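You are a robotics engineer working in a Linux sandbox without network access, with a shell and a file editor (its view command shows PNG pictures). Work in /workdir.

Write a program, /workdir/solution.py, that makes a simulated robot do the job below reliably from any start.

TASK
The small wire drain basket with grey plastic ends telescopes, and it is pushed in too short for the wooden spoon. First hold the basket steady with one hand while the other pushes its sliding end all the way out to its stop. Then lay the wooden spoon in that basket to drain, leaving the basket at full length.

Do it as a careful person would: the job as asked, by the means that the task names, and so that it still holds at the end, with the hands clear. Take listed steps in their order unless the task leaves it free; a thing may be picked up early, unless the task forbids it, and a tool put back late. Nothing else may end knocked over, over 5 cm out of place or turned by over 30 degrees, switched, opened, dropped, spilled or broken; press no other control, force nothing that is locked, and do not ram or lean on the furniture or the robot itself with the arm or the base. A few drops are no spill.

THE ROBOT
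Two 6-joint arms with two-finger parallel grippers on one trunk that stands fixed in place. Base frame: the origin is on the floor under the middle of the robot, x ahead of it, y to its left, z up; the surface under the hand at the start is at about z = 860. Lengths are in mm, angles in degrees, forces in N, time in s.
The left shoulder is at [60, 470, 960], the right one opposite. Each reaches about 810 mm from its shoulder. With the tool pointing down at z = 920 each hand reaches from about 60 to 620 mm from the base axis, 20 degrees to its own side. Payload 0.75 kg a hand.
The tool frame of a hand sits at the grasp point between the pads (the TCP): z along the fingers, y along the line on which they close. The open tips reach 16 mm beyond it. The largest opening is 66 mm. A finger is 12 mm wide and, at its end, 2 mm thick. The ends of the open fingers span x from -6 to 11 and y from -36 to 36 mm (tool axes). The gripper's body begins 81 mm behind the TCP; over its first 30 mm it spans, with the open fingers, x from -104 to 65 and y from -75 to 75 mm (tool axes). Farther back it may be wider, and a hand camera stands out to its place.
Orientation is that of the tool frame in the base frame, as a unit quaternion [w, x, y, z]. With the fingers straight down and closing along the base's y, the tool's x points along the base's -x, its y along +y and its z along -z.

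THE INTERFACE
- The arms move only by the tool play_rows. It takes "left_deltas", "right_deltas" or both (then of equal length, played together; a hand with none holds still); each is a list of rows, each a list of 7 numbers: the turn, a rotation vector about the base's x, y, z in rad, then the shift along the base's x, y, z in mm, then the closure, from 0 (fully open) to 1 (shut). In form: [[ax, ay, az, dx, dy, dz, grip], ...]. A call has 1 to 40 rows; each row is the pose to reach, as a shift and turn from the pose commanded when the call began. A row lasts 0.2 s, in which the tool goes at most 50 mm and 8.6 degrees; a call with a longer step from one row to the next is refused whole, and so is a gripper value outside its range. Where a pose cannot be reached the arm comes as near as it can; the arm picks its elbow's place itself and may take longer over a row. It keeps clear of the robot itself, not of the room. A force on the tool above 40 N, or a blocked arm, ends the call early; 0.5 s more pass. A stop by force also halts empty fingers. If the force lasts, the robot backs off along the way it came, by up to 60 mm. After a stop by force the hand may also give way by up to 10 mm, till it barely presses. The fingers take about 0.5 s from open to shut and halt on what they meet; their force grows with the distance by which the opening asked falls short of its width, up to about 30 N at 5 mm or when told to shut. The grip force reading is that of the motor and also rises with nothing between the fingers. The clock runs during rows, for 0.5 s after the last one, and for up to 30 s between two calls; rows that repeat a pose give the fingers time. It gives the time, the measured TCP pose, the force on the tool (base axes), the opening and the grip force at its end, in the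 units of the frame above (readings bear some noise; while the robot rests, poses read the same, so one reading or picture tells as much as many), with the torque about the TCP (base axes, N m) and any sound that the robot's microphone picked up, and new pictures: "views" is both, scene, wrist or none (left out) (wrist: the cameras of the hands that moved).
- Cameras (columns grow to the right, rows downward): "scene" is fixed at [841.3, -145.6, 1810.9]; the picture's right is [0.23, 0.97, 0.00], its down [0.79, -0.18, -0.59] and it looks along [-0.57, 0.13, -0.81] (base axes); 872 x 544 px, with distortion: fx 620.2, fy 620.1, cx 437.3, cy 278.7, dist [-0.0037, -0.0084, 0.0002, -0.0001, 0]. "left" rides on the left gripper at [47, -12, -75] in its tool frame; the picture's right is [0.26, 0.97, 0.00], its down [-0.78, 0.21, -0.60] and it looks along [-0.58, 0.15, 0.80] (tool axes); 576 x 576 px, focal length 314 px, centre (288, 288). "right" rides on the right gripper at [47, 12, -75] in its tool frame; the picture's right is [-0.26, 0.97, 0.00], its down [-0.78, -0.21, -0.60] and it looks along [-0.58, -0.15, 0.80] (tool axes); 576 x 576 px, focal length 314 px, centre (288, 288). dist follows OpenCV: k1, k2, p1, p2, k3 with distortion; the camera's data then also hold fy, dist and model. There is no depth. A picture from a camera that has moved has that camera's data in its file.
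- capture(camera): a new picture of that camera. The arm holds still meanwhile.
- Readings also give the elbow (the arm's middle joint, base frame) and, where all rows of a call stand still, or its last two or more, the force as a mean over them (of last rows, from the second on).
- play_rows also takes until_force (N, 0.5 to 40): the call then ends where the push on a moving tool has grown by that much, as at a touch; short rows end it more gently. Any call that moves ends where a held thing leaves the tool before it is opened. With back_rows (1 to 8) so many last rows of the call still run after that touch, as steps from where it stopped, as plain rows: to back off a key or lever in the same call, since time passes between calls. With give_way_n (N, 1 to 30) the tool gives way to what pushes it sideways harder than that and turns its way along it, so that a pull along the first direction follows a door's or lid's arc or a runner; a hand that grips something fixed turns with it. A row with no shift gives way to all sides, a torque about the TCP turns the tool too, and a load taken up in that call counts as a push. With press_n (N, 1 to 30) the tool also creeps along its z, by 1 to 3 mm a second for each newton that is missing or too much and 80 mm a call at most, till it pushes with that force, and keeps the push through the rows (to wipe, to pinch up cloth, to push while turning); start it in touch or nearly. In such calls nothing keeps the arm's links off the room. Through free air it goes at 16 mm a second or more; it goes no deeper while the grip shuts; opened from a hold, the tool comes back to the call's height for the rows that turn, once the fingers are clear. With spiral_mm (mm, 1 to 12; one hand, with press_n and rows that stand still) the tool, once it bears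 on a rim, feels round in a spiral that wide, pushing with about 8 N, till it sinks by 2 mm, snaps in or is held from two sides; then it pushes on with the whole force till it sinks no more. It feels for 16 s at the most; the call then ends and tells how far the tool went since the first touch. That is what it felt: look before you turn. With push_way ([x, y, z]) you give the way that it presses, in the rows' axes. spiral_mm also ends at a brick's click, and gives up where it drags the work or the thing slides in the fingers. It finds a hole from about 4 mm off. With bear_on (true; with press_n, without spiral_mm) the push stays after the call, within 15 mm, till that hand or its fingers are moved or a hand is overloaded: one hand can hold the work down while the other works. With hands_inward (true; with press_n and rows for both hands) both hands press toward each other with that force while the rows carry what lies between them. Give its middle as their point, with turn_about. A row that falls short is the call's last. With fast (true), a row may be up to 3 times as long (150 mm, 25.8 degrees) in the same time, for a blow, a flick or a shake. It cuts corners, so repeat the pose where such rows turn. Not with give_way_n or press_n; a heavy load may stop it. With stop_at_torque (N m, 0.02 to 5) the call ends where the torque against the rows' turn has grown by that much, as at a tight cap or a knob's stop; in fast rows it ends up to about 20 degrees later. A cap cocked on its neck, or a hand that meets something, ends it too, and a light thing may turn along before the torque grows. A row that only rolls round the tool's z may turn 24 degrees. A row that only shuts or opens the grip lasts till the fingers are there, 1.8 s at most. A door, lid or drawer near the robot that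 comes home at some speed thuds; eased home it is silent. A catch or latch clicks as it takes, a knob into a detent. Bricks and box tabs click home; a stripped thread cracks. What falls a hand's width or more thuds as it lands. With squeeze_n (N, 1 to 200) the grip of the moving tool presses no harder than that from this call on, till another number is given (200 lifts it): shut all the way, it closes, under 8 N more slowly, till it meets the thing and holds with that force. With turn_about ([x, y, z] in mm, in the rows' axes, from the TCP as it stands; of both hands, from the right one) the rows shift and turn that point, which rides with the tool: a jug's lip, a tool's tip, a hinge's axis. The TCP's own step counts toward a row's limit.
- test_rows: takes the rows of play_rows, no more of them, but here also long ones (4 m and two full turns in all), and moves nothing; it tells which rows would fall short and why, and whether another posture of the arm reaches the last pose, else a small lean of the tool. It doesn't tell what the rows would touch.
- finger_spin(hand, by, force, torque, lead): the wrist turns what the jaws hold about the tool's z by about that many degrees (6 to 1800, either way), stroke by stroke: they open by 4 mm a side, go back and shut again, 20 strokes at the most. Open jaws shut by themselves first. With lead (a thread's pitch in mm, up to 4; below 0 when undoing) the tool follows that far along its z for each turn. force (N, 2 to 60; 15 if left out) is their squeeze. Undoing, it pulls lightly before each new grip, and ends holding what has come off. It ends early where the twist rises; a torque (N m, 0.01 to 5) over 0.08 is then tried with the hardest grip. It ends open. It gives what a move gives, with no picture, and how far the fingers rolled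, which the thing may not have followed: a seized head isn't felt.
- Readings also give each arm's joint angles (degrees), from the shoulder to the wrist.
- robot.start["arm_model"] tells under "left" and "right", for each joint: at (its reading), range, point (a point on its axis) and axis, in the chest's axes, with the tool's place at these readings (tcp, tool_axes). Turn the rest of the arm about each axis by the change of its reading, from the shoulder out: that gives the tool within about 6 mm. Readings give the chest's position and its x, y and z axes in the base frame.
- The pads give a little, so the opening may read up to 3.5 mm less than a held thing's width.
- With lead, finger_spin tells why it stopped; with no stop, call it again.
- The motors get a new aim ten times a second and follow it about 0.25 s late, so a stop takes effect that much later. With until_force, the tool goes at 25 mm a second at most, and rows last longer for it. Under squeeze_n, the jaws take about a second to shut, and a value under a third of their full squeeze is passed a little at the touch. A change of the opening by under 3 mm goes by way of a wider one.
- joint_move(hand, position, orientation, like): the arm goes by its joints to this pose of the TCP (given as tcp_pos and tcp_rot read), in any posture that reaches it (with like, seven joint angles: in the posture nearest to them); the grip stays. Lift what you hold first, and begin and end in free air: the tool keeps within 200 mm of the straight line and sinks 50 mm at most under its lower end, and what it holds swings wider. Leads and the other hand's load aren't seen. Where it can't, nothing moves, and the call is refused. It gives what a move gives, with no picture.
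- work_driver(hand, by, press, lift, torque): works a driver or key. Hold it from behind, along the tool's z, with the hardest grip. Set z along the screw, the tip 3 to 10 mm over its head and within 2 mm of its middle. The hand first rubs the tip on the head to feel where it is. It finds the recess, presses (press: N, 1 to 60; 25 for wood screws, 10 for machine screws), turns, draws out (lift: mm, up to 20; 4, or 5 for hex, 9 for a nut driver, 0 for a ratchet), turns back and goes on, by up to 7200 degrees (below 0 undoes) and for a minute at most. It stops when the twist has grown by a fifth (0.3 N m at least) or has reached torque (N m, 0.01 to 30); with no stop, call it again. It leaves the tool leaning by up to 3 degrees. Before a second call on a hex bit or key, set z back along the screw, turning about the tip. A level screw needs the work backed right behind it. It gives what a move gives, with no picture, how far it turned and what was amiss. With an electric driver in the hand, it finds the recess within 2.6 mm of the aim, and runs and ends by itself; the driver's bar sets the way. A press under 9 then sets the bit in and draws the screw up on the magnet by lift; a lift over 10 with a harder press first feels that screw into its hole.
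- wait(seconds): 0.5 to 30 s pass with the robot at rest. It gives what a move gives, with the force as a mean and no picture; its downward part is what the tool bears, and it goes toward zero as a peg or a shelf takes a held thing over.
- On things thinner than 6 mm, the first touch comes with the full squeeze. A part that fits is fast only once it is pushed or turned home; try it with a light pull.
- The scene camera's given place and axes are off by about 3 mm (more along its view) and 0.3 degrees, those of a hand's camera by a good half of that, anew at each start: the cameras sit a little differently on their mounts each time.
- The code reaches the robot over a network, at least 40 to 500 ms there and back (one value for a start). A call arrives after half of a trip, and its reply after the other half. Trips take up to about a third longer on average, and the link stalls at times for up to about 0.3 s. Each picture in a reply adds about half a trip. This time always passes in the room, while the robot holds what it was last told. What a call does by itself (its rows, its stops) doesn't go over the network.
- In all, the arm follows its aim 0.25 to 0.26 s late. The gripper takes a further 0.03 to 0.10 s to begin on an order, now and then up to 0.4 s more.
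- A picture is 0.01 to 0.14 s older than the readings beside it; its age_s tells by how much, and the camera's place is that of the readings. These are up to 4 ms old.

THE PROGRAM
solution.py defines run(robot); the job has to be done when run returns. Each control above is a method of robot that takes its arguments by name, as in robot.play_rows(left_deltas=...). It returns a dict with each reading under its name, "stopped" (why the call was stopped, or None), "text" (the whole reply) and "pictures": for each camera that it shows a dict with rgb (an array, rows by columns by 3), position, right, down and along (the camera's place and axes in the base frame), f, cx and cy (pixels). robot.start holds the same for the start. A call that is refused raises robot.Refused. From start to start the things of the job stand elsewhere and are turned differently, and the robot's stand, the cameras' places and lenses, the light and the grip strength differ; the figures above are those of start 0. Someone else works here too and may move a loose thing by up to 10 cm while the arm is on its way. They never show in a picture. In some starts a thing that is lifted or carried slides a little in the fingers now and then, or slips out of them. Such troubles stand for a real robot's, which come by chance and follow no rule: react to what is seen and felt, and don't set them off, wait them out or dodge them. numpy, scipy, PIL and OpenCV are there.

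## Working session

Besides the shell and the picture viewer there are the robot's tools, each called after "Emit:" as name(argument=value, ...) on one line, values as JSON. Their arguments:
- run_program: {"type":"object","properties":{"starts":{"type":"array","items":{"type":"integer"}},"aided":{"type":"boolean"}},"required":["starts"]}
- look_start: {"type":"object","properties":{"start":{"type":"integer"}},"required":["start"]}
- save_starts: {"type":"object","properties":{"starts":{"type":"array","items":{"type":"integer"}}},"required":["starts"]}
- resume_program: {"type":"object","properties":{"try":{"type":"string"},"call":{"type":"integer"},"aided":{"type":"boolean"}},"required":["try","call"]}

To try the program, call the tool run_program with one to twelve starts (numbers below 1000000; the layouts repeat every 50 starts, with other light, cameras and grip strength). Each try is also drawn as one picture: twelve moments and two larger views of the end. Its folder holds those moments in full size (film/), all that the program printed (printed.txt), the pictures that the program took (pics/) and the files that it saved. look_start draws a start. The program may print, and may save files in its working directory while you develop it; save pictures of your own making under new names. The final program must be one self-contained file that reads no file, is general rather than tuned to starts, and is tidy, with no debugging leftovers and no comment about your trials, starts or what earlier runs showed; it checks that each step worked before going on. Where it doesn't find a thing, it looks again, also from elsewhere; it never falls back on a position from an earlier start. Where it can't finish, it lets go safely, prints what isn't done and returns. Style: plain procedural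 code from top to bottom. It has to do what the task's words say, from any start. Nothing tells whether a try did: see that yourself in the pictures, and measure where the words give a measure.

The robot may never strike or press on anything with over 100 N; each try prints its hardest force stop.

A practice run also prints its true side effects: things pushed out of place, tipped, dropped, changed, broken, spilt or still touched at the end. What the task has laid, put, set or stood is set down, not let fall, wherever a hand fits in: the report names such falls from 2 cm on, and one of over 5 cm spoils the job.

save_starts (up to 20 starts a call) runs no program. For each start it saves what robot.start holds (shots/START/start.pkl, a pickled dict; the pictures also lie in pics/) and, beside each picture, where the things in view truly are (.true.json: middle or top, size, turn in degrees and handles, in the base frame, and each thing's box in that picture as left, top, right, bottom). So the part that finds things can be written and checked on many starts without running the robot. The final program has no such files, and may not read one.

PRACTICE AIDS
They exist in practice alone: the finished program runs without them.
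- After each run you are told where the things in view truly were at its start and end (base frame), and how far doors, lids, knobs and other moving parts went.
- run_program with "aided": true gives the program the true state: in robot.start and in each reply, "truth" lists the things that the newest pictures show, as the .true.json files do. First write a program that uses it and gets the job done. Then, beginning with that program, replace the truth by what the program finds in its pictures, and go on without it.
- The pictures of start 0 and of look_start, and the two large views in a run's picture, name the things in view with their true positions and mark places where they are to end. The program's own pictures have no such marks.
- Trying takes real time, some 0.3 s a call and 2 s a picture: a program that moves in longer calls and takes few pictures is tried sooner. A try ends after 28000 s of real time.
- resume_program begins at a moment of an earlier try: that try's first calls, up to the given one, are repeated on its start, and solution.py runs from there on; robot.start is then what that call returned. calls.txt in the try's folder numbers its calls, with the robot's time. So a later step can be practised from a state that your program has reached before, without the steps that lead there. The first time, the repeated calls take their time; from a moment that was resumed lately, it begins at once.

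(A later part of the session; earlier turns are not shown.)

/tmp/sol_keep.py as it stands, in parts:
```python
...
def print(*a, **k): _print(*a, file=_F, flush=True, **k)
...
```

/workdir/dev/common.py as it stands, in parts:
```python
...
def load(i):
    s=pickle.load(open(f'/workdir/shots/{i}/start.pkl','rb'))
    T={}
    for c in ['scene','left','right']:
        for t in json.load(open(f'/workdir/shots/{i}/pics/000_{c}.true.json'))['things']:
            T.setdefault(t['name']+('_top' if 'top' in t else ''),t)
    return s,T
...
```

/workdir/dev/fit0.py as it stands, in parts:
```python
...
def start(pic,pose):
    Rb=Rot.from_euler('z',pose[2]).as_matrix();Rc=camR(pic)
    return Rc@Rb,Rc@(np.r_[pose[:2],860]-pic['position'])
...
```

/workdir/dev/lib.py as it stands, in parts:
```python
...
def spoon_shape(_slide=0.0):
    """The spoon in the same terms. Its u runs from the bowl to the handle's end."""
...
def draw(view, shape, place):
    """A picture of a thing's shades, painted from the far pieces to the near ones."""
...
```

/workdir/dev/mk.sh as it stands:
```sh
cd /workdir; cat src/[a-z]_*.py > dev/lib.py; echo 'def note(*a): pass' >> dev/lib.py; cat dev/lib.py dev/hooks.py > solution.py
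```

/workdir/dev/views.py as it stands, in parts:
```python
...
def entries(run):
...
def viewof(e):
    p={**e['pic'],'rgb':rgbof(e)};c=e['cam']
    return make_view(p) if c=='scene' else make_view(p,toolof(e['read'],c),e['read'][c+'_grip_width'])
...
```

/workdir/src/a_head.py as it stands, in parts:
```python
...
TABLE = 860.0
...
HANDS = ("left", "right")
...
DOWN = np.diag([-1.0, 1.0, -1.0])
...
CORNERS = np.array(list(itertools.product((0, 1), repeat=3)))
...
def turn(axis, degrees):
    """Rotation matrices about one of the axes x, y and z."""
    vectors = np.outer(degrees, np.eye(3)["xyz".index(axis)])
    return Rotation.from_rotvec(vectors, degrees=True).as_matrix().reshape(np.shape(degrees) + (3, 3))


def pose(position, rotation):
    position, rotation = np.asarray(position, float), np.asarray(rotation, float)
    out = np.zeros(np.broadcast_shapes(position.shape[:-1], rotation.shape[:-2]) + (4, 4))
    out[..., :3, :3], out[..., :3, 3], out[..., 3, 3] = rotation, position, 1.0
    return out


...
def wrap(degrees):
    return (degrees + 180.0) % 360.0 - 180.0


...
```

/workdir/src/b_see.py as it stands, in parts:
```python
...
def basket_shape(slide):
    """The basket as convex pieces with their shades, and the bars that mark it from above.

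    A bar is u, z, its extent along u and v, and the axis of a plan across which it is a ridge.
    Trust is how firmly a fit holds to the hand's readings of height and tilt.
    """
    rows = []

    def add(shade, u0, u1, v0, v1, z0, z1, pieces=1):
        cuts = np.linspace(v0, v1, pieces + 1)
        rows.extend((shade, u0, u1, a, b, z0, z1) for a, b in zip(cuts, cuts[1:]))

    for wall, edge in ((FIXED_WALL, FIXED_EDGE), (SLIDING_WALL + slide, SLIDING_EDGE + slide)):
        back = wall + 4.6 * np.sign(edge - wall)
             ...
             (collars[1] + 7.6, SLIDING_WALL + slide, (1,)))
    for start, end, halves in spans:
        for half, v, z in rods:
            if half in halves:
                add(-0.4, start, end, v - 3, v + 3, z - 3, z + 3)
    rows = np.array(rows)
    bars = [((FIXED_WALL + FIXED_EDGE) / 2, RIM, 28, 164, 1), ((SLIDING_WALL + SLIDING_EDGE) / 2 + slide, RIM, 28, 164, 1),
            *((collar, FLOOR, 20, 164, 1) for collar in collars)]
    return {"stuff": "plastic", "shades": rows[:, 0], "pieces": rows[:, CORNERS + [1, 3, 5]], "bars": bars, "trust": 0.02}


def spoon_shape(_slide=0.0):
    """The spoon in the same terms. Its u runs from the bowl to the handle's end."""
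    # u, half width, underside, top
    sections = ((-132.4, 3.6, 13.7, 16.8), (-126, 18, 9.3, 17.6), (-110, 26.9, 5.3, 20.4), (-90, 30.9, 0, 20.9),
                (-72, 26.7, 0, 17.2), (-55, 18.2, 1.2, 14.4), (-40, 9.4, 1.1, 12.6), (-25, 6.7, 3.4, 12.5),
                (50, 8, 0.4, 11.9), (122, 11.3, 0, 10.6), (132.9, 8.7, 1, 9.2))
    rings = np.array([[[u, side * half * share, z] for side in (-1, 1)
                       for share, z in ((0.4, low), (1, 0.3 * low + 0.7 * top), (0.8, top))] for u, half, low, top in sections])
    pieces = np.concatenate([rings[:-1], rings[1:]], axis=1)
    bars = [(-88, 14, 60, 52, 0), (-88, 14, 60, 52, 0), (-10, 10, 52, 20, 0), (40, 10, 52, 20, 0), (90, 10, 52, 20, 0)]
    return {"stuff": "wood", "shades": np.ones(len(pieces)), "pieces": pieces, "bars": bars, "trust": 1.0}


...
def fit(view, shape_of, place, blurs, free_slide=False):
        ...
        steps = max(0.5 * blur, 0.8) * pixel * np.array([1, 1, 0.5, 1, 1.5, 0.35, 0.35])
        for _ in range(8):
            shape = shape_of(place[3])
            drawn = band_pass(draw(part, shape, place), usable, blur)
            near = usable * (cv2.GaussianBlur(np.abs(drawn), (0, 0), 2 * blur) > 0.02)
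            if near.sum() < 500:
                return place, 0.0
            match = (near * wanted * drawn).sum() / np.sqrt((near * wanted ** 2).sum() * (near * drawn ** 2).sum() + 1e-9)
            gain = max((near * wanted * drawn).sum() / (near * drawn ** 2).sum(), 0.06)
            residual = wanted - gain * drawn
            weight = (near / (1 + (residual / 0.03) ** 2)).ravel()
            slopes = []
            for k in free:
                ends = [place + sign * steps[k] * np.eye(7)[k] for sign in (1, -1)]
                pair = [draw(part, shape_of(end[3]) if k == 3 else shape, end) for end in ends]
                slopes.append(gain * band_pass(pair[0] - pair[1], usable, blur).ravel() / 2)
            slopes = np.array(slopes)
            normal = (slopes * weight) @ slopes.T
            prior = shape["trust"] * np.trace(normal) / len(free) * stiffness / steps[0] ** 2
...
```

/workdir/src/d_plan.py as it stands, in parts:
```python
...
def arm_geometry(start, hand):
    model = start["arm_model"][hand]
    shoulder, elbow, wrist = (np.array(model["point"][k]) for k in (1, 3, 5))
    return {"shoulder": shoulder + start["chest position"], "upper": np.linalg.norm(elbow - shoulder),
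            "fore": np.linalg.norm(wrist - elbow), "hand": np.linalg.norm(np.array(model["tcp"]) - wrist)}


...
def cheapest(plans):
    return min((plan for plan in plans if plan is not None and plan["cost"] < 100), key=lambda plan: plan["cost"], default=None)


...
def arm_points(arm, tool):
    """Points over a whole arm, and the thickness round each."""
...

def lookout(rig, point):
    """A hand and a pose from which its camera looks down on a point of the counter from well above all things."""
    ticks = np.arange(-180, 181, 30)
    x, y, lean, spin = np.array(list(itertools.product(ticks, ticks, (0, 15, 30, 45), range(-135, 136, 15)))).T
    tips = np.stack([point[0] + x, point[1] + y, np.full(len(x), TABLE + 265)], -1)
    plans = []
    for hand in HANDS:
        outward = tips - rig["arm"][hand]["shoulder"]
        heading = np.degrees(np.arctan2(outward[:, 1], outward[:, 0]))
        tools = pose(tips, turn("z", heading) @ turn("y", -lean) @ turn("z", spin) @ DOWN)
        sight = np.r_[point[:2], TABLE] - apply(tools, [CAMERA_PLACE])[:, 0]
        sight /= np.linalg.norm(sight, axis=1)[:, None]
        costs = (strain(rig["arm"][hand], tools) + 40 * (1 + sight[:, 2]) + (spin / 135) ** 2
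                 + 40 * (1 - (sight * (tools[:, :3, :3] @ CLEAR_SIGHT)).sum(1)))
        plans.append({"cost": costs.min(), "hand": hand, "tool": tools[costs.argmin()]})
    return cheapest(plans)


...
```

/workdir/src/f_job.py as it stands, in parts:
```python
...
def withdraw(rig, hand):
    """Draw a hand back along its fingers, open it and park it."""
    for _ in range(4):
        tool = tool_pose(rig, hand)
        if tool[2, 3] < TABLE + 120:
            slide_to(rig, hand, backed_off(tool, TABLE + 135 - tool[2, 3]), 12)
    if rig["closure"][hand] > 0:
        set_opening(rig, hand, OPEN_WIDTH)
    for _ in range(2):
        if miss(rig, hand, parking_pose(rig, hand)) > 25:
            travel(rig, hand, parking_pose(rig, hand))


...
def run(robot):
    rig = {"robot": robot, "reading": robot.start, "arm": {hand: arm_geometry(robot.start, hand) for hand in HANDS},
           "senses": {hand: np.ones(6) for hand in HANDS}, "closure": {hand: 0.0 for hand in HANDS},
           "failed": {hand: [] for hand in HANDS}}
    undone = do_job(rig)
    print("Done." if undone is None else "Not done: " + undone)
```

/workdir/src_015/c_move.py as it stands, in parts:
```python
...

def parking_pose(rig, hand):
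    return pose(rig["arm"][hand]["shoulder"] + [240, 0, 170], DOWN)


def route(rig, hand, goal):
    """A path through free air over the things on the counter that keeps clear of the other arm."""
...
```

View /workdir/dev/m0.png

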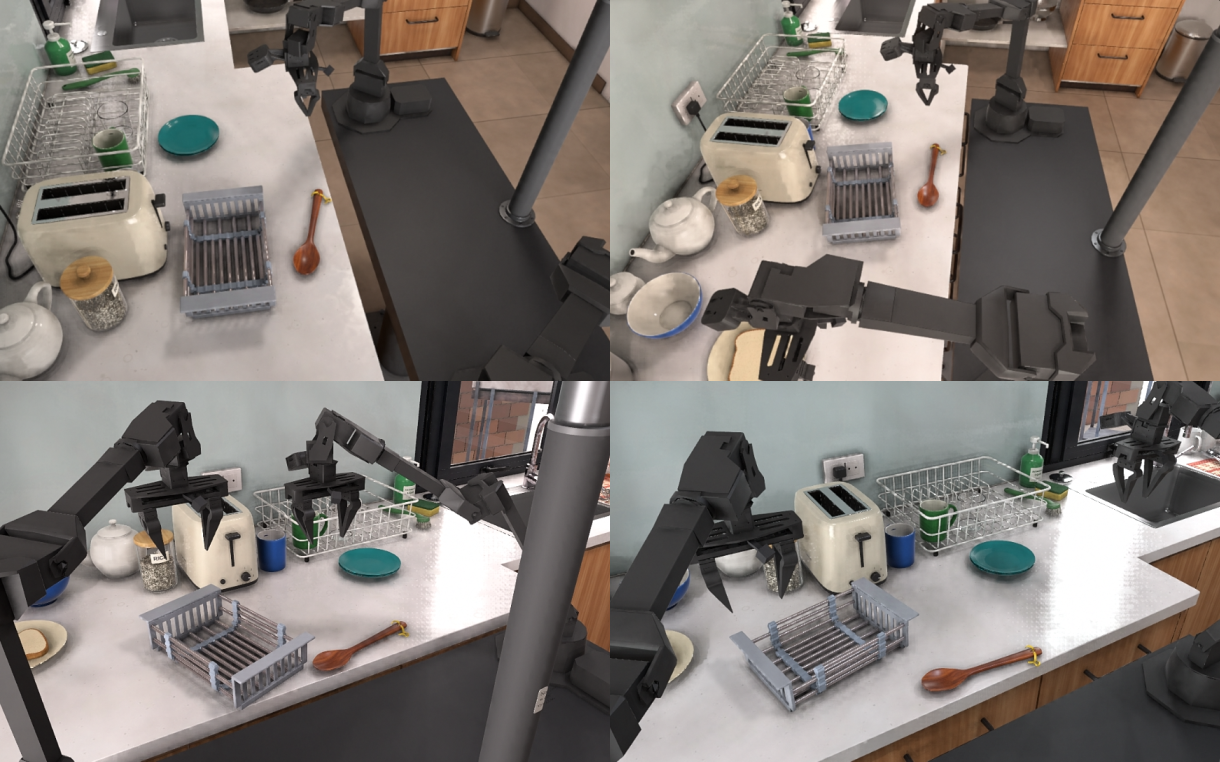

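```bash
cd /workdir; export OMP_NUM_THREADS=1; python3 - <<'EOF'
def sub(f,a,b):
    s=open(f).read(); assert s.count(a)==1,(f,a,s.count(a)); open(f,'w').write(s.replace(a,b))
sub('src/c_move.py','''def parking_pose(rig, hand):
    return pose(rig["arm"][hand]["shoulder"] + [240, 0, 170], DOWN)


''','')
s=open('src/c_move.py').read().replace('parking_pose(rig, hand)','rig["parking"][hand]');open('src/c_move.py','w').write(s)
s=open('src/f_job.py').read().replace('parking_pose(rig, hand)','rig["parking"][hand]');open('src/f_job.py','w').write(s)
sub('src/d_plan.py','''def lookout(rig, point):''','''def parking_pose(arm, eye):
    """A raised pose on the arm's own side in which it hides the least of the counter from the scene camera."""
    sights = np.array(list(itertools.product(range(180, 621, 40), range(-340, 461, 40), [TABLE]))) - eye
    sights /= np.linalg.norm(sights, axis=1)[:, None]
    plans = []
    for swing, reach in itertools.product((0, 20, 40, 60, 80), (240, 200, 160)):
        heading = turn("z", swing * np.sign(arm["shoulder"][1]))
        tool = pose(arm["shoulder"] + heading @ [reach, 0, 170], heading @ DOWN)
        points, thickness = arm_points(arm, tool)
        across = np.linalg.norm(np.cross(sights[:, None], points - eye), axis=-1)
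        plans.append({"cost": (across < thickness + 15).any(1).mean() + 0.001 * len(plans), "tool": tool})
    return cheapest(plans)["tool"]


def lookout(rig, point):''')
sub('src/f_job.py','''    rig = {"robot": robot, "reading": robot.start, "arm": {hand: arm_geometry(robot.start, hand) for hand in HANDS},
''','''    arms = {hand: arm_geometry(robot.start, hand) for hand in HANDS}
    eye = np.array(robot.start["pictures"]["scene"]["position"])
    rig = {"robot": robot, "reading": robot.start, "arm": arms, "parking": {hand: parking_pose(arms[hand], eye) for hand in HANDS},
''')
EOF
sh dev/mk.sh; cat > dev/t_gain.py <<'EOF'
import sys; sys.path.insert(0,'dev')
from views import *
def stats(V,place):
    d=draw(V,spoon_shape(),place);w,u=V['wood'];m=(d>0.9)&(u>0)
    return (w[m]>0.05).mean() if m.sum() else 0, w[m].mean() if m.sum() else 0
R={}
for run in sorted(glob.glob('runs/01[456]_*'))[int(sys.argv[1])::2]:
    for k,e in enumerate(entries(run)):
        if 'spoon' not in e['kind']: continue
        t=e['truth']['wooden spoon'];err=np.hypot(*(e['place'][:2]-t['centre'][:2]))
        key=(e['cam']=='scene',t['centre'][2]>872,bool(err<35 and abs(wrap(e['place'][2]-t['yaw']))<15))
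        R.setdefault(key,[]).append((e['match'],*stats(viewof(e),e['place'])))
for k,v in sorted(R.items()):
    v=np.array(v);print('scene,inbasket,right',k,len(v),'min',v.min(0).round(2),'med',np.median(v,0).round(2),'max',v.max(0).round(2))
EOF
(python3 dev/t_gain.py 0 > dev/o0 & python3 dev/t_gain.py 1 >dev/o1; wait); cat dev/o0 dev/o1; python3 - <<'EOF'
import sys; sys.path.insert(0,'dev')
from views import *
out=[]
for i in range(40):
    s,T=load(i);eye=np.array(s['pictures']['scene']['position'])
    for h in HANDS:
        p=parking_pose(arm_geometry(s,h),eye)[:2,3].round().astype(int)
        if p[0]!=300: out.append(f'{i}{h[0]}{p}')
print(*out)
EOF
```

```text
scene,inbasket,right (False, False, True) 63 min [0.82 0.9  0.13] med [0.97 0.99 0.15] max [0.99 1.   0.15]
scene,inbasket,right (True, False, True) 38 min [0.77 0.69 0.1 ] med [0.95 0.97 0.14] max [0.99 1.   0.15]
scene,inbasket,right (True, True, True) 13 min [0.59 0.53 0.06] med [0.9  0.98 0.14] max [0.96 1.   0.15]
scene,inbasket,right (False, False, False) 8 min [0.42 0.16 0.02] med [0.53 0.25 0.03] max [0.77 0.64 0.06]
scene,inbasket,right (False, False, True) 58 min [0.9  0.95 0.14] med [0.96 0.99 0.15] max [0.99 1.   0.15]
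scene,inbasket,right (False, True, False) 12 min [0.44 0.04 0.02] med [0.57 0.5  0.05] max [0.77 0.73 0.08]
scene,inbasket,right (True, False, False) 11 min [0.5  0.13 0.02] med [0.52 0.13 0.02] max [0.59 0.17 0.02]
scene,inbasket,right (True, False, True) 35 min [0.81 0.74 0.1 ] med [0.93 0.97 0.14] max [0.98 1.   0.15]
scene,inbasket,right (True, True, False) 12 min [0.55 0.34 0.04] med [0.57 0.36 0.04] max [0.58 0.38 0.04]
scene,inbasket,right (True, True, True) 12 min [0.59 0.47 0.06] med [0.85 0.94 0.13] max [0.93 0.99 0.14]
1l[183 573] 4l[220 470] 5r[ 244 -624] 8r[ 285 -552] 9r[ 102 -706] 10r[ 180 -678] 12r[ 220 -470] 13l[220 470] 16l[260 470] 19l[260 470] 21l[286 552] 22r[ 244 -624] 24l[260 470] 25l[260 470] 27l[260 470] 28l[180 678] 31r[ 180 -678] 32r[ 260 -470] 34r[ 180 -678] 36r[ 244 -624] 37r[ 160 -643]
```

```bash
cd /workdir; python3 - <<'EOF'
def sub(f,a,b):
    s=open(f).read(); assert s.count(a)==1,(f,a,s.count(a)); open(f,'w').write(s.replace(a,b))
sub('src/b_see.py','''            gain = max((near * wanted * drawn).sum() / (near * drawn ** 2).sum(), 0.06)
''','''            gain = max((near * wanted * drawn).sum() / (near * drawn ** 2).sum(), 0.06)
            match *= min(gain / shape["contrast"], 1)
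''')
sub('src/b_see.py','''    return {"stuff": "plastic", "shades": rows[:, 0], "pieces": rows[:, CORNERS + [1, 3, 5]], "bars": bars, "trust": 0.02}''',
'''    return {"stuff": "plastic", "shades": rows[:, 0], "pieces": rows[:, CORNERS + [1, 3, 5]], "bars": bars,
            "trust": 0.02, "contrast": 0.06}''')
sub('src/b_see.py','''"bars": bars, "trust": 1.0}''','''"bars": bars, "trust": 1.0, "contrast": 0.13}''')
sub('src/b_see.py','''    Trust is how firmly a fit holds to the hand's readings of height and tilt.
''','''    Trust is how firmly a fit holds to the hand's readings of height and tilt, and contrast how
    strongly the thing must stand out for a full match.
''')
EOF
sh dev/mk.sh; grep -E -B3 -A3 "left the tool" runs/016_start16/debug.txt | cut -c1-330; grep -B2 -A3 thud runs/015_start3/debug.txt | cut -c1-250; cat runs/016_start16/printed.txt | tail -5
```

```text
  [67] t=170.0 l n=1 d=[0 0 6] pos=[265.0, -68.2, 878.6] F=[-9 18 -1] w=49.6  
  [68] t=171.4 l n=2 d=[0 0 0] pos=[265.5, -67.8, 879.2] F=[-7 17  2] w=17.3  
gripped 17.30  | B453,-25,88,110 S250,-103,869,-107,1
  [69] t=174.4 l n=10 d=[  0   1 110] pos=[265.8, -67.2, 959.1] F=[ 4 -8  5] w=0.1  stopped in row 10 (left hand): the held thing left the tool; the commanded pose is now the measured one
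      TEXT stopped in row 10 (left hand): the held thing left the tool; the commanded pose is now the measured one
lifted 0.10  | B453,-25,88,110 S245,-96,869,-102,0
  [70] t=176.6 l n=2 d=[0 0 0] pos=[265.8, -67.4, 959.0] F=[-2  6 -3] w=40.0  
released False 
--
  [92] t=232.8 l n=1 d=[0 0 6] pos=[255.3, -59.3, 877.1] F=[-2  9  4] w=50.1  
  [93] t=234.4 l n=2 d=[0 0 0] pos=[254.3, -60.6, 877.1] F=[  7 -13   9] w=16.3  
gripped 16.30  | B453,-25,88,110 S240,-96,869,-101,1
  [94] t=237.5 l n=10 d=[  0   1 110] pos=[254.2, -61.7, 957.5] F=[ 4 -8  4] w=0.2  stopped in row 10 (left hand): the held thing left the tool; the commanded pose is now the measured one
      TEXT stopped in row 10 (left hand): the held thing left the tool; the commanded pose is now the measured one
lifted 0.20  | B453,-25,88,110 S243,-91,869,-102,0
  [95] t=239.7 l n=2 d=[0 0 0] pos=[254.1, -61.8, 957.1] F=[ 2 -4  1] w=39.9  
released False 
gripped 17.00  | B447,170,-174,110 S278,-109,870,-119,3
  [69] t=133.2 l n=10 d=[  0   1 112] pos=[296.1, -81.7, 968.3] F=[ 0  1 -9] w=0.0  
      TEXT heard: thud
lifted 0.00  | B447,170,-174,110 S295,-97,873,-136,4
  [70] t=134.8 l n=2 d=[0 0 0] pos=[296.1, -81.5, 968.6] F=[0 1 0] w=39.9  
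released False  | B447,170,-174,110 S290,-94,869,-136,0
```

Emit:
run_program(starts=[9,10,22,25,28,29,30,31,33,34,35,37], aided=true)

```text
start 9: the program ran to its end; ended at 220 s after 121 calls; force stops 0; side effects: none; picture: runs/017_start9/film.png
truly, at the start (base frame, mm): drain basket middle [464.0, -35.0, 900.0], turned 106.0 degrees; drain basket sliding end middle [435.0, 60.0, 894.0], slid to -0.0 (shut 0.0, open 110.0); wooden spoon middle [246.0, -144.0, 869.0], turned -105.0 degrees; drain basket top [452.0, 6.0, 871.0], turned 106.0 degrees; toaster cancel button middle [605.0, -100.0, 898.0], slid to -0.0 (shut 0.0, open 2.0); toaster browning dial middle [602.0, -160.0, 898.0], turned to 100.0 degrees (shut 0.0, open 250.0)
truly, at the end (base frame, mm): drain basket middle [461.0, -29.0, 900.0], turned 106.0 degrees; drain basket sliding end middle [404.0, 173.0, 894.0], slid to 110.0 (shut 0.0, open 110.0); wooden spoon middle [441.0, 68.0, 876.0], turned -68.0 degrees; drain basket top [450.0, 12.0, 871.0], turned 106.0 degrees; dishcloth middle [534.0, 531.0, 863.0]; slice of bread middle [580.0, 366.0, 873.0]; bread plate middle [580.0, 365.0, 870.0], turned 180.0 degrees
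truly, parts that move: drain basket sliding end slides from 0 (shut) to 110 (open) mm: -0 at the start, -0.4 to 110 on the way, 110 at the end; toaster cancel button slides from 0 (shut) to 2 (open) mm: -0 at the start, -0 to -0 on the way, -0 at the end; toaster browning dial turns from 0 (shut) to 250 (open) degrees: 100 at the start, 100 to 100 on the way, 100 at the end; toaster lever slides from 0 (shut) to 76 (open) mm: -0 at the start, -0 to -0 on the way, -0 at the end; tea drawer slides from 0 (shut) to 420 (open) mm: 0 at the start, 0 to 0 on the way, 0 at the end; cup drawer slides from 0 (shut) to 420 (open) mm: 0 at the start, 0 to 0 on the way, 0 at the end

start 10: the program ran to its end; ended at 234 s after 107 calls; force stops 0; side effects: none; picture: runs/017_start10/film.png
truly, at the start (base frame, mm): drain basket middle [441.0, 130.0, 900.0], turned -105.0 degrees; drain basket sliding end middle [415.0, 34.0, 894.0], slid to -0.0 (shut 0.0, open 110.0); wooden spoon middle [237.0, -135.0, 869.0], turned -97.0 degrees; drain basket top [430.0, 89.0, 871.0], turned -105.0 degrees; toaster browning dial middle [601.0, -110.0, 898.0], turned to 100.0 degrees (shut 0.0, open 250.0); toaster cancel button middle [605.0, -50.0, 898.0], slid to -0.0 (shut 0.0, open 2.0)
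truly, at the end (base frame, mm): drain basket middle [458.0, 35.0, 900.0], turned -112.0 degrees; drain basket sliding end middle [379.0, -158.0, 894.0], slid to 110.0 (shut 0.0, open 110.0); wooden spoon middle [425.0, -53.0, 878.0], turned 76.0 degrees; drain basket top [442.0, -4.0, 871.0], turned -112.0 degrees; dishcloth middle [534.0, 580.0, 863.0]; slice of bread middle [580.0, 416.0, 873.0]; bread plate middle [580.0, 415.0, 870.0], turned 180.0 degrees
truly, parts that move: drain basket sliding end slides from 0 (shut) to 110 (open) mm: -0 at the start, -0.1 to 110 on the way, 110 at the end; toaster browning dial turns from 0 (shut) to 250 (open) degrees: 100 at the start, 100 to 100 on the way, 100 at the end; toaster cancel button slides from 0 (shut) to 2 (open) mm: -0 at the start, -0 to -0 on the way, -0 at the end; toaster lever slides from 0 (shut) to 76 (open) mm: -0 at the start, -0 to -0 on the way, -0 at the end; tea drawer slides from 0 (shut) to 420 (open) mm: 0 at the start, 0 to 0 on the way, 0 at the end

start 22: the program ran to its end; ended at 26 s after 11 calls; force stops 0; side effects: none; picture: runs/017_start22/film.png
truly, at the start (base frame, mm): drain basket middle [501.0, 263.0, 900.0], turned 17.0 degrees; drain basket sliding end middle [596.0, 292.0, 894.0], slid to -0.0 (shut 0.0, open 110.0); wooden spoon middle [291.0, -115.0, 869.0], turned -85.0 degrees; drain basket top [542.0, 275.0, 871.0], turned 17.0 degrees; small plate middle [597.0, -350.0, 876.0], turned -160.0 degrees; small plate middle [598.0, -350.0, 870.0], turned 180.0 degrees
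truly, at the end (base frame, mm): drain basket middle [501.0, 263.0, 900.0], turned 17.0 degrees; drain basket sliding end middle [596.0, 292.0, 894.0], slid to -0.0 (shut 0.0, open 110.0); wooden spoon middle [291.0, -115.0, 869.0], turned -85.0 degrees; drain basket top [542.0, 275.0, 871.0], turned 17.0 degrees; slice of bread middle [630.0, 516.0, 873.0]; bread plate middle [630.0, 515.0, 870.0], turned 180.0 degrees; dishcloth middle [584.0, 681.0, 863.0]
truly, parts that move: drain basket sliding end slides from 0 (shut) to 110 (open) mm: -0 at the start, -0 to -0 on the way, -0 at the end; toaster lever slides from 0 (shut) to 76 (open) mm: -0 at the start, -0 to -0 on the way, -0 at the end; toaster cancel button slides from 0 (shut) to 2 (open) mm: -0 at the start, -0 to -0 on the way, -0 at the end

start 25: the program ran to its end; ended at 262 s after 123 calls; force stops 0; side effects: none; picture: runs/017_start25/film.png
truly, at the start (base frame, mm): drain basket middle [467.0, 17.0, 900.0], turned 91.0 degrees; drain basket sliding end middle [464.0, 116.0, 894.0], slid to -0.0 (shut 0.0, open 110.0); wooden spoon middle [268.0, -166.0, 869.0], turned -70.0 degrees; drain basket top [466.0, 59.0, 871.0], turned 91.0 degrees; toaster browning dial middle [602.0, -60.0, 898.0], turned to 100.0 degrees (shut 0.0, open 250.0); toaster cancel button middle [605.0, 0.0, 898.0], slid to -0.0 (shut 0.0, open 2.0); slice of bread middle [580.0, 466.0, 873.0]; bread plate middle [580.0, 465.0, 870.0], turned 180.0 degrees
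truly, at the end (base frame, mm): drain basket middle [453.0, 23.0, 900.0], turned 93.0 degrees; drain basket sliding end middle [444.0, 232.0, 894.0], slid to 110.0 (shut 0.0, open 110.0); wooden spoon middle [445.0, 124.0, 876.0], turned -87.0 degrees; drain basket top [451.0, 65.0, 871.0], turned 93.0 degrees; small plate middle [547.0, -400.0, 876.0], turned -160.0 degrees; small plate middle [548.0, -400.0, 870.0], turned 180.0 degrees
truly, parts that move: drain basket sliding end slides from 0 (shut) to 110 (open) mm: -0 at the start, -0.4 to 110 on the way, 110 at the end; toaster browning dial turns from 0 (shut) to 250 (open) degrees: 100 at the start, 100 to 100 on the way, 100 at the end; toaster cancel button slides from 0 (shut) to 2 (open) mm: -0 at the start, -0 to -0 on the way, -0 at the end; toaster lever slides from 0 (shut) to 76 (open) mm: -0 at the start, -0 to -0 on the way, -0 at the end

start 28: the program ran to its end; ended at 148 s after 87 calls; force stops 0; side effects: none; picture: runs/017_start28/film.png
truly, at the start (base frame, mm): drain basket middle [447.0, 5.0, 900.0], turned -76.0 degrees; drain basket sliding end middle [471.0, -91.0, 894.0], slid to -0.0 (shut 0.0, open 110.0); wooden spoon middle [276.0, -164.0, 869.0], turned -90.0 degrees; drain basket top [457.0, -36.0, 871.0], turned -76.0 degrees; dishcloth middle [534.0, 580.0, 863.0]; slice of bread middle [580.0, 416.0, 873.0]; bread plate middle [580.0, 415.0, 870.0], turned 180.0 degrees; toaster browning dial middle [601.0, -110.0, 898.0], turned to 100.0 degrees (shut 0.0, open 250.0); toaster cancel button middle [605.0, -50.0, 898.0], slid to -0.0 (shut 0.0, open 2.0); small plate middle [547.0, -450.0, 876.0], turned -160.0 degrees; small plate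 middle [548.0, -450.0, 870.0], turned 180.0 degrees
truly, at the end (base frame, mm): drain basket middle [444.0, 2.0, 900.0], turned -77.0 degrees; drain basket sliding end middle [492.0, -202.0, 894.0], slid to 110.0 (shut 0.0, open 110.0); wooden spoon middle [454.0, -114.0, 879.0], turned -83.0 degrees; drain basket top [453.0, -39.0, 871.0], turned -77.0 degrees; small plate middle [547.0, -450.0, 876.0], turned -160.0 degrees; small plate middle [548.0, -450.0, 870.0], turned 180.0 degrees
truly, parts that move: drain basket sliding end slides from 0 (shut) to 110 (open) mm: -0 at the start, -0.3 to 110 on the way, 110 at the end; toaster browning dial turns from 0 (shut) to 250 (open) degrees: 100 at the start, 100 to 100 on the way, 100 at the end; toaster cancel button slides from 0 (shut) to 2 (open) mm: -0 at the start, -0 to -0 on the way, -0 at the end; toaster lever slides from 0 (shut) to 76 (open) mm: -0 at the start, -0 to -0 on the way, -0 at the end; tea drawer slides from 0 (shut) to 420 (open) mm: 0 at the start, 0 to 0 on the way, 0 at the end; cup drawer slides from 0 (shut) to 420 (open) mm: 0 at the start, 0 to 0 on the way, 0 at the end

start 29: the program ran to its end; ended at 263 s after 139 calls; force stops 0; side effects: none; picture: runs/017_start29/film.png
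truly, at the start (base frame, mm): drain basket middle [494.0, 147.0, 900.0], turned 20.0 degrees; drain basket sliding end middle [587.0, 181.0, 894.0], slid to -0.0 (shut 0.0, open 110.0); wooden spoon middle [339.0, -198.0, 869.0], turned -61.0 degrees; drain basket top [534.0, 162.0, 871.0], turned 20.0 degrees; small plate middle [597.0, -400.0, 876.0], turned -160.0 degrees; small plate middle [598.0, -400.0, 870.0], turned 180.0 degrees
truly, at the end (base frame, mm): drain basket middle [433.0, 206.0, 900.0], turned 5.0 degrees; drain basket sliding end middle [641.0, 225.0, 894.0], slid to 110.0 (shut 0.0, open 110.0); wooden spoon middle [531.0, 209.0, 877.0], turned 5.0 degrees; drain basket top [475.0, 210.0, 871.0], turned 5.0 degrees; small plate middle [597.0, -400.0, 876.0], turned -160.0 degrees; small plate middle [598.0, -400.0, 870.0], turned 180.0 degrees; slice of bread middle [630.0, 466.0, 873.0]; dishcloth middle [584.0, 631.0, 863.0]; bread plate middle [630.0, 465.0, 870.0], turned 180.0 degrees
truly, parts that move: drain basket sliding end slides from 0 (shut) to 110 (open) mm: -0 at the start, -0.5 to 110 on the way, 110 at the end; toaster lever slides from 0 (shut) to 76 (open) mm: -0 at the start, -0 to -0 on the way, -0 at the end; toaster cancel button slides from 0 (shut) to 2 (open) mm: -0 at the start, -0 to -0 on the way, -0 at the end; toaster browning dial turns from 0 (shut) to 250 (open) degrees: 100 at the start, 100 to 100 on the way, 100 at the end; tea drawer slides from 0 (shut) to 420 (open) mm: 0 at the start, 0 to 0 on the way, 0 at the end

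start 30: the program ran to its end; ended at 158 s after 88 calls; force stops 0; side effects: none; picture: runs/017_start30/film.png
truly, at the start (base frame, mm): drain basket middle [453.0, 82.0, 900.0], turned -83.0 degrees; drain basket sliding end middle [466.0, -16.0, 894.0], slid to -0.0 (shut 0.0, open 110.0); wooden spoon middle [282.0, -151.0, 869.0], turned -94.0 degrees; drain basket top [459.0, 40.0, 871.0], turned -83.0 degrees; toaster browning dial middle [601.0, -110.0, 898.0], turned to 100.0 degrees (shut 0.0, open 250.0); toaster cancel button middle [605.0, -50.0, 898.0], slid to -0.0 (shut 0.0, open 2.0); small plate middle [547.0, -450.0, 876.0], turned -160.0 degrees; small plate middle [548.0, -450.0, 870.0], turned 180.0 degrees
truly, at the end (base frame, mm): drain basket middle [450.0, 77.0, 900.0], turned -83.0 degrees; drain basket sliding end middle [474.0, -131.0, 894.0], slid to 110.0 (shut 0.0, open 110.0); wooden spoon middle [449.0, -36.0, 878.0], turned -95.0 degrees; drain basket top [455.0, 35.0, 871.0], turned -83.0 degrees; small plate middle [547.0, -450.0, 876.0], turned -160.0 degrees; small plate middle [548.0, -450.0, 870.0], turned 180.0 degrees; dishcloth middle [534.0, 580.0, 863.0]; slice of bread middle [580.0, 416.0, 873.0]; bread plate middle [580.0, 415.0, 870.0], turned 180.0 degrees
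truly, parts that move: drain basket sliding end slides from 0 (shut) to 110 (open) mm: -0 at the start, -0 to 110 on the way, 110 at the end; toaster browning dial turns from 0 (shut) to 250 (open) degrees: 100 at the start, 100 to 100 on the way, 100 at the end; toaster cancel button slides from 0 (shut) to 2 (open) mm: -0 at the start, -0 to -0 on the way, -0 at the end; toaster lever slides from 0 (shut) to 76 (open) mm: -0 at the start, -0 to -0 on the way, -0 at the end

start 31: the program ran to its end; ended at 322 s after 176 calls; force stops 0; side effects: none; picture: runs/017_start31/film.png
truly, at the start (base frame, mm): drain basket middle [487.0, 139.0, 900.0], turned -127.0 degrees; drain basket sliding end middle [428.0, 59.0, 894.0], slid to -0.0 (shut 0.0, open 110.0); wooden spoon middle [311.0, -204.0, 869.0], turned -91.0 degrees; drain basket top [462.0, 105.0, 871.0], turned -127.0 degrees; toaster browning dial middle [651.0, -110.0, 898.0], turned to 100.0 degrees (shut 0.0, open 250.0); toaster cancel button middle [655.0, -50.0, 898.0], slid to -0.0 (shut 0.0, open 2.0)
truly, at the end (base frame, mm): drain basket middle [485.0, 137.0, 900.0], turned -128.0 degrees; drain basket sliding end middle [355.0, -27.0, 894.0], slid to 110.0 (shut 0.0, open 110.0); wooden spoon middle [406.0, 18.0, 879.0], turned -117.0 degrees; drain basket top [458.0, 103.0, 871.0], turned -128.0 degrees; dishcloth middle [584.0, 580.0, 863.0]; slice of bread middle [630.0, 416.0, 873.0]; bread plate middle [630.0, 415.0, 870.0], turned 180.0 degrees
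truly, parts that move: drain basket sliding end slides from 0 (shut) to 110 (open) mm: -0 at the start, -0.6 to 110 on the way, 110 at the end; toaster browning dial turns from 0 (shut) to 250 (open) degrees: 100 at the start, 100 to 100 on the way, 100 at the end; toaster cancel button slides from 0 (shut) to 2 (open) mm: -0 at the start, -0 to -0 on the way, -0 at the end; tea drawer slides from 0 (shut) to 420 (open) mm: 0 at the start, 0 to 0 on the way, 0 at the end; cutlery drawer slides from 0 (shut) to 420 (open) mm: 0 at the start, 0 to 0 on the way, 0 at the end; toaster lever slides from 0 (shut) to 76 (open) mm: -0 at the start, -0 to -0 on the way, -0 at the end

start 33: the program ran to its end; ended at 207 s after 105 calls; force stops 0; side effects: none; picture: runs/017_start33/film.png
truly, at the start (base frame, mm): drain basket middle [454.0, 230.0, 900.0], turned -91.0 degrees; drain basket sliding end middle [452.0, 131.0, 894.0], slid to -0.0 (shut 0.0, open 110.0); wooden spoon middle [276.0, -114.0, 869.0], turned -90.0 degrees; drain basket top [453.0, 188.0, 871.0], turned -91.0 degrees; toaster browning dial middle [602.0, -60.0, 898.0], turned to 100.0 degrees (shut 0.0, open 250.0); toaster cancel button middle [605.0, 0.0, 898.0], slid to -0.0 (shut 0.0, open 2.0)
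truly, at the end (base frame, mm): drain basket middle [452.0, 224.0, 900.0], turned -91.0 degrees; drain basket sliding end middle [449.0, 15.0, 894.0], slid to 110.0 (shut 0.0, open 110.0); wooden spoon middle [462.0, 117.0, 878.0], turned -85.0 degrees; drain basket top [451.0, 182.0, 871.0], turned -91.0 degrees; small plate middle [547.0, -400.0, 876.0], turned -160.0 degrees; small plate middle [548.0, -400.0, 870.0], turned 180.0 degrees; slice of bread middle [580.0, 466.0, 873.0]; bread plate middle [580.0, 465.0, 870.0], turned 180.0 degrees; dishcloth middle [534.0, 631.0, 863.0]
truly, parts that move: drain basket sliding end slides from 0 (shut) to 110 (open) mm: -0 at the start, -0 to 110 on the way, 110 at the end; toaster browning dial turns from 0 (shut) to 250 (open) degrees: 100 at the start, 100 to 100 on the way, 100 at the end; toaster cancel button slides from 0 (shut) to 2 (open) mm: -0 at the start, -0 to -0 on the way, -0 at the end; toaster lever slides from 0 (shut) to 76 (open) mm: -0 at the start, -0 to -0 on the way, -0 at the end; tea drawer slides from 0 (shut) to 420 (open) mm: 0 at the start, 0 to 0 on the way, 0 at the end

start 34: the program ran to its end; ended at 194 s after 85 calls; force stops 0; side effects: none; picture: runs/017_start34/film.png
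truly, at the start (base frame, mm): drain basket middle [449.0, 144.0, 900.0], turned -90.0 degrees; drain basket sliding end middle [449.0, 45.0, 894.0], slid to -0.0 (shut 0.0, open 110.0); wooden spoon middle [256.0, -134.0, 869.0], turned -77.0 degrees; drain basket top [449.0, 102.0, 871.0], turned -90.0 degrees; toaster browning dial middle [602.0, -60.0, 898.0], turned to 100.0 degrees (shut 0.0, open 250.0); toaster cancel button middle [605.0, 0.0, 898.0], slid to -0.0 (shut 0.0, open 2.0)
truly, at the end (base frame, mm): drain basket middle [448.0, 139.0, 900.0], turned -90.0 degrees; drain basket sliding end middle [448.0, -70.0, 894.0], slid to 110.0 (shut 0.0, open 110.0); wooden spoon middle [440.0, 35.0, 877.0], turned -89.0 degrees; drain basket top [448.0, 96.0, 871.0], turned -90.0 degrees; slice of bread middle [580.0, 466.0, 873.0]; bread plate middle [580.0, 465.0, 870.0], turned 180.0 degrees; dishcloth middle [534.0, 630.0, 863.0]
truly, parts that move: drain basket sliding end slides from 0 (shut) to 110 (open) mm: -0 at the start, -0.1 to 110 on the way, 110 at the end; toaster browning dial turns from 0 (shut) to 250 (open) degrees: 100 at the start, 100 to 100 on the way, 100 at the end; toaster cancel button slides from 0 (shut) to 2 (open) mm: -0 at the start, -0 to -0 on the way, -0 at the end; toaster lever slides from 0 (shut) to 76 (open) mm: -0 at the start, -0 to -0 on the way, -0 at the end; tea drawer slides from 0 (shut) to 420 (open) mm: 0 at the start, 0 to 0 on the way, 0 at the end

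start 35: the program ran to its end; ended at 178 s after 88 calls; force stops 0; side effects: none; picture: runs/017_start35/film.png
truly, at the start (base frame, mm): drain basket middle [510.0, 117.0, 900.0], turned -90.0 degrees; drain basket sliding end middle [510.0, 18.0, 894.0], slid to -0.0 (shut 0.0, open 110.0); wooden spoon middle [316.0, -37.0, 869.0], turned -108.0 degrees; drain basket top [510.0, 75.0, 871.0], turned -90.0 degrees; toaster browning dial middle [652.0, -60.0, 898.0], turned to 100.0 degrees (shut 0.0, open 250.0); toaster cancel button middle [655.0, 0.0, 898.0], slid to -0.0 (shut 0.0, open 2.0); small plate middle [597.0, -400.0, 876.0], turned -160.0 degrees
truly, at the end (base frame, mm): drain basket middle [509.0, 114.0, 900.0], turned -91.0 degrees; drain basket sliding end middle [507.0, -95.0, 894.0], slid to 110.0 (shut 0.0, open 110.0); wooden spoon middle [504.0, 37.0, 877.0], turned -79.0 degrees; drain basket top [508.0, 72.0, 871.0], turned -91.0 degrees; small plate middle [597.0, -400.0, 876.0], turned -160.0 degrees; small plate middle [598.0, -400.0, 870.0], turned 180.0 degrees; slice of bread middle [630.0, 466.0, 873.0]; dishcloth middle [584.0, 630.0, 863.0]; bread plate middle [630.0, 465.0, 870.0], turned 180.0 degrees
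truly, parts that move: drain basket sliding end slides from 0 (shut) to 110 (open) mm: -0 at the start, -0.2 to 110 on the way, 110 at the end; toaster browning dial turns from 0 (shut) to 250 (open) degrees: 100 at the start, 100 to 100 on the way, 100 at the end; toaster cancel button slides from 0 (shut) to 2 (open) mm: -0 at the start, -0 to -0 on the way, -0 at the end; toaster lever slides from 0 (shut) to 76 (open) mm: -0 at the start, -0 to -0 on the way, -0 at the end; tea drawer slides from 0 (shut) to 420 (open) mm: 0 at the start, 0 to 0 on the way, 0 at the end

start 37: the program ran to its end; ended at 640 s after 353 calls; force stops 0; side effects: none; picture: runs/017_start37/film.png
truly, at the start (base frame, mm): drain basket middle [493.0, 120.0, 900.0], turned 179.0 degrees; drain basket sliding end middle [394.0, 122.0, 894.0], slid to -0.0 (shut 0.0, open 110.0); wooden spoon middle [291.0, -167.0, 869.0], turned -67.0 degrees; drain basket top [451.0, 121.0, 871.0], turned 179.0 degrees; toaster browning dial middle [601.0, -110.0, 898.0], turned to 100.0 degrees (shut 0.0, open 250.0); toaster cancel button middle [605.0, -50.0, 898.0], slid to -0.0 (shut 0.0, open 2.0)
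truly, at the end (base frame, mm): drain basket middle [498.0, 116.0, 900.0], turned 179.0 degrees; drain basket sliding end middle [289.0, 119.0, 894.0], slid to 109.9 (shut 0.0, open 110.0); wooden spoon middle [401.0, 123.0, 876.0], turned 5.0 degrees; dishcloth middle [534.0, 580.0, 863.0]; slice of bread middle [580.0, 416.0, 873.0]; bread plate middle [580.0, 415.0, 870.0], turned 180.0 degrees
truly, parts that move: drain basket sliding end slides from 0 (shut) to 110 (open) mm: -0 at the start, -0 to 110 on the way, 109.9 at the end; toaster browning dial turns from 0 (shut) to 250 (open) degrees: 100 at the start, 100 to 100 on the way, 100 at the end; toaster cancel button slides from 0 (shut) to 2 (open) mm: -0 at the start, -0 to -0 on the way, -0 at the end; toaster lever slides from 0 (shut) to 76 (open) mm: -0 at the start, -0 to -0 on the way, -0 at the end
```

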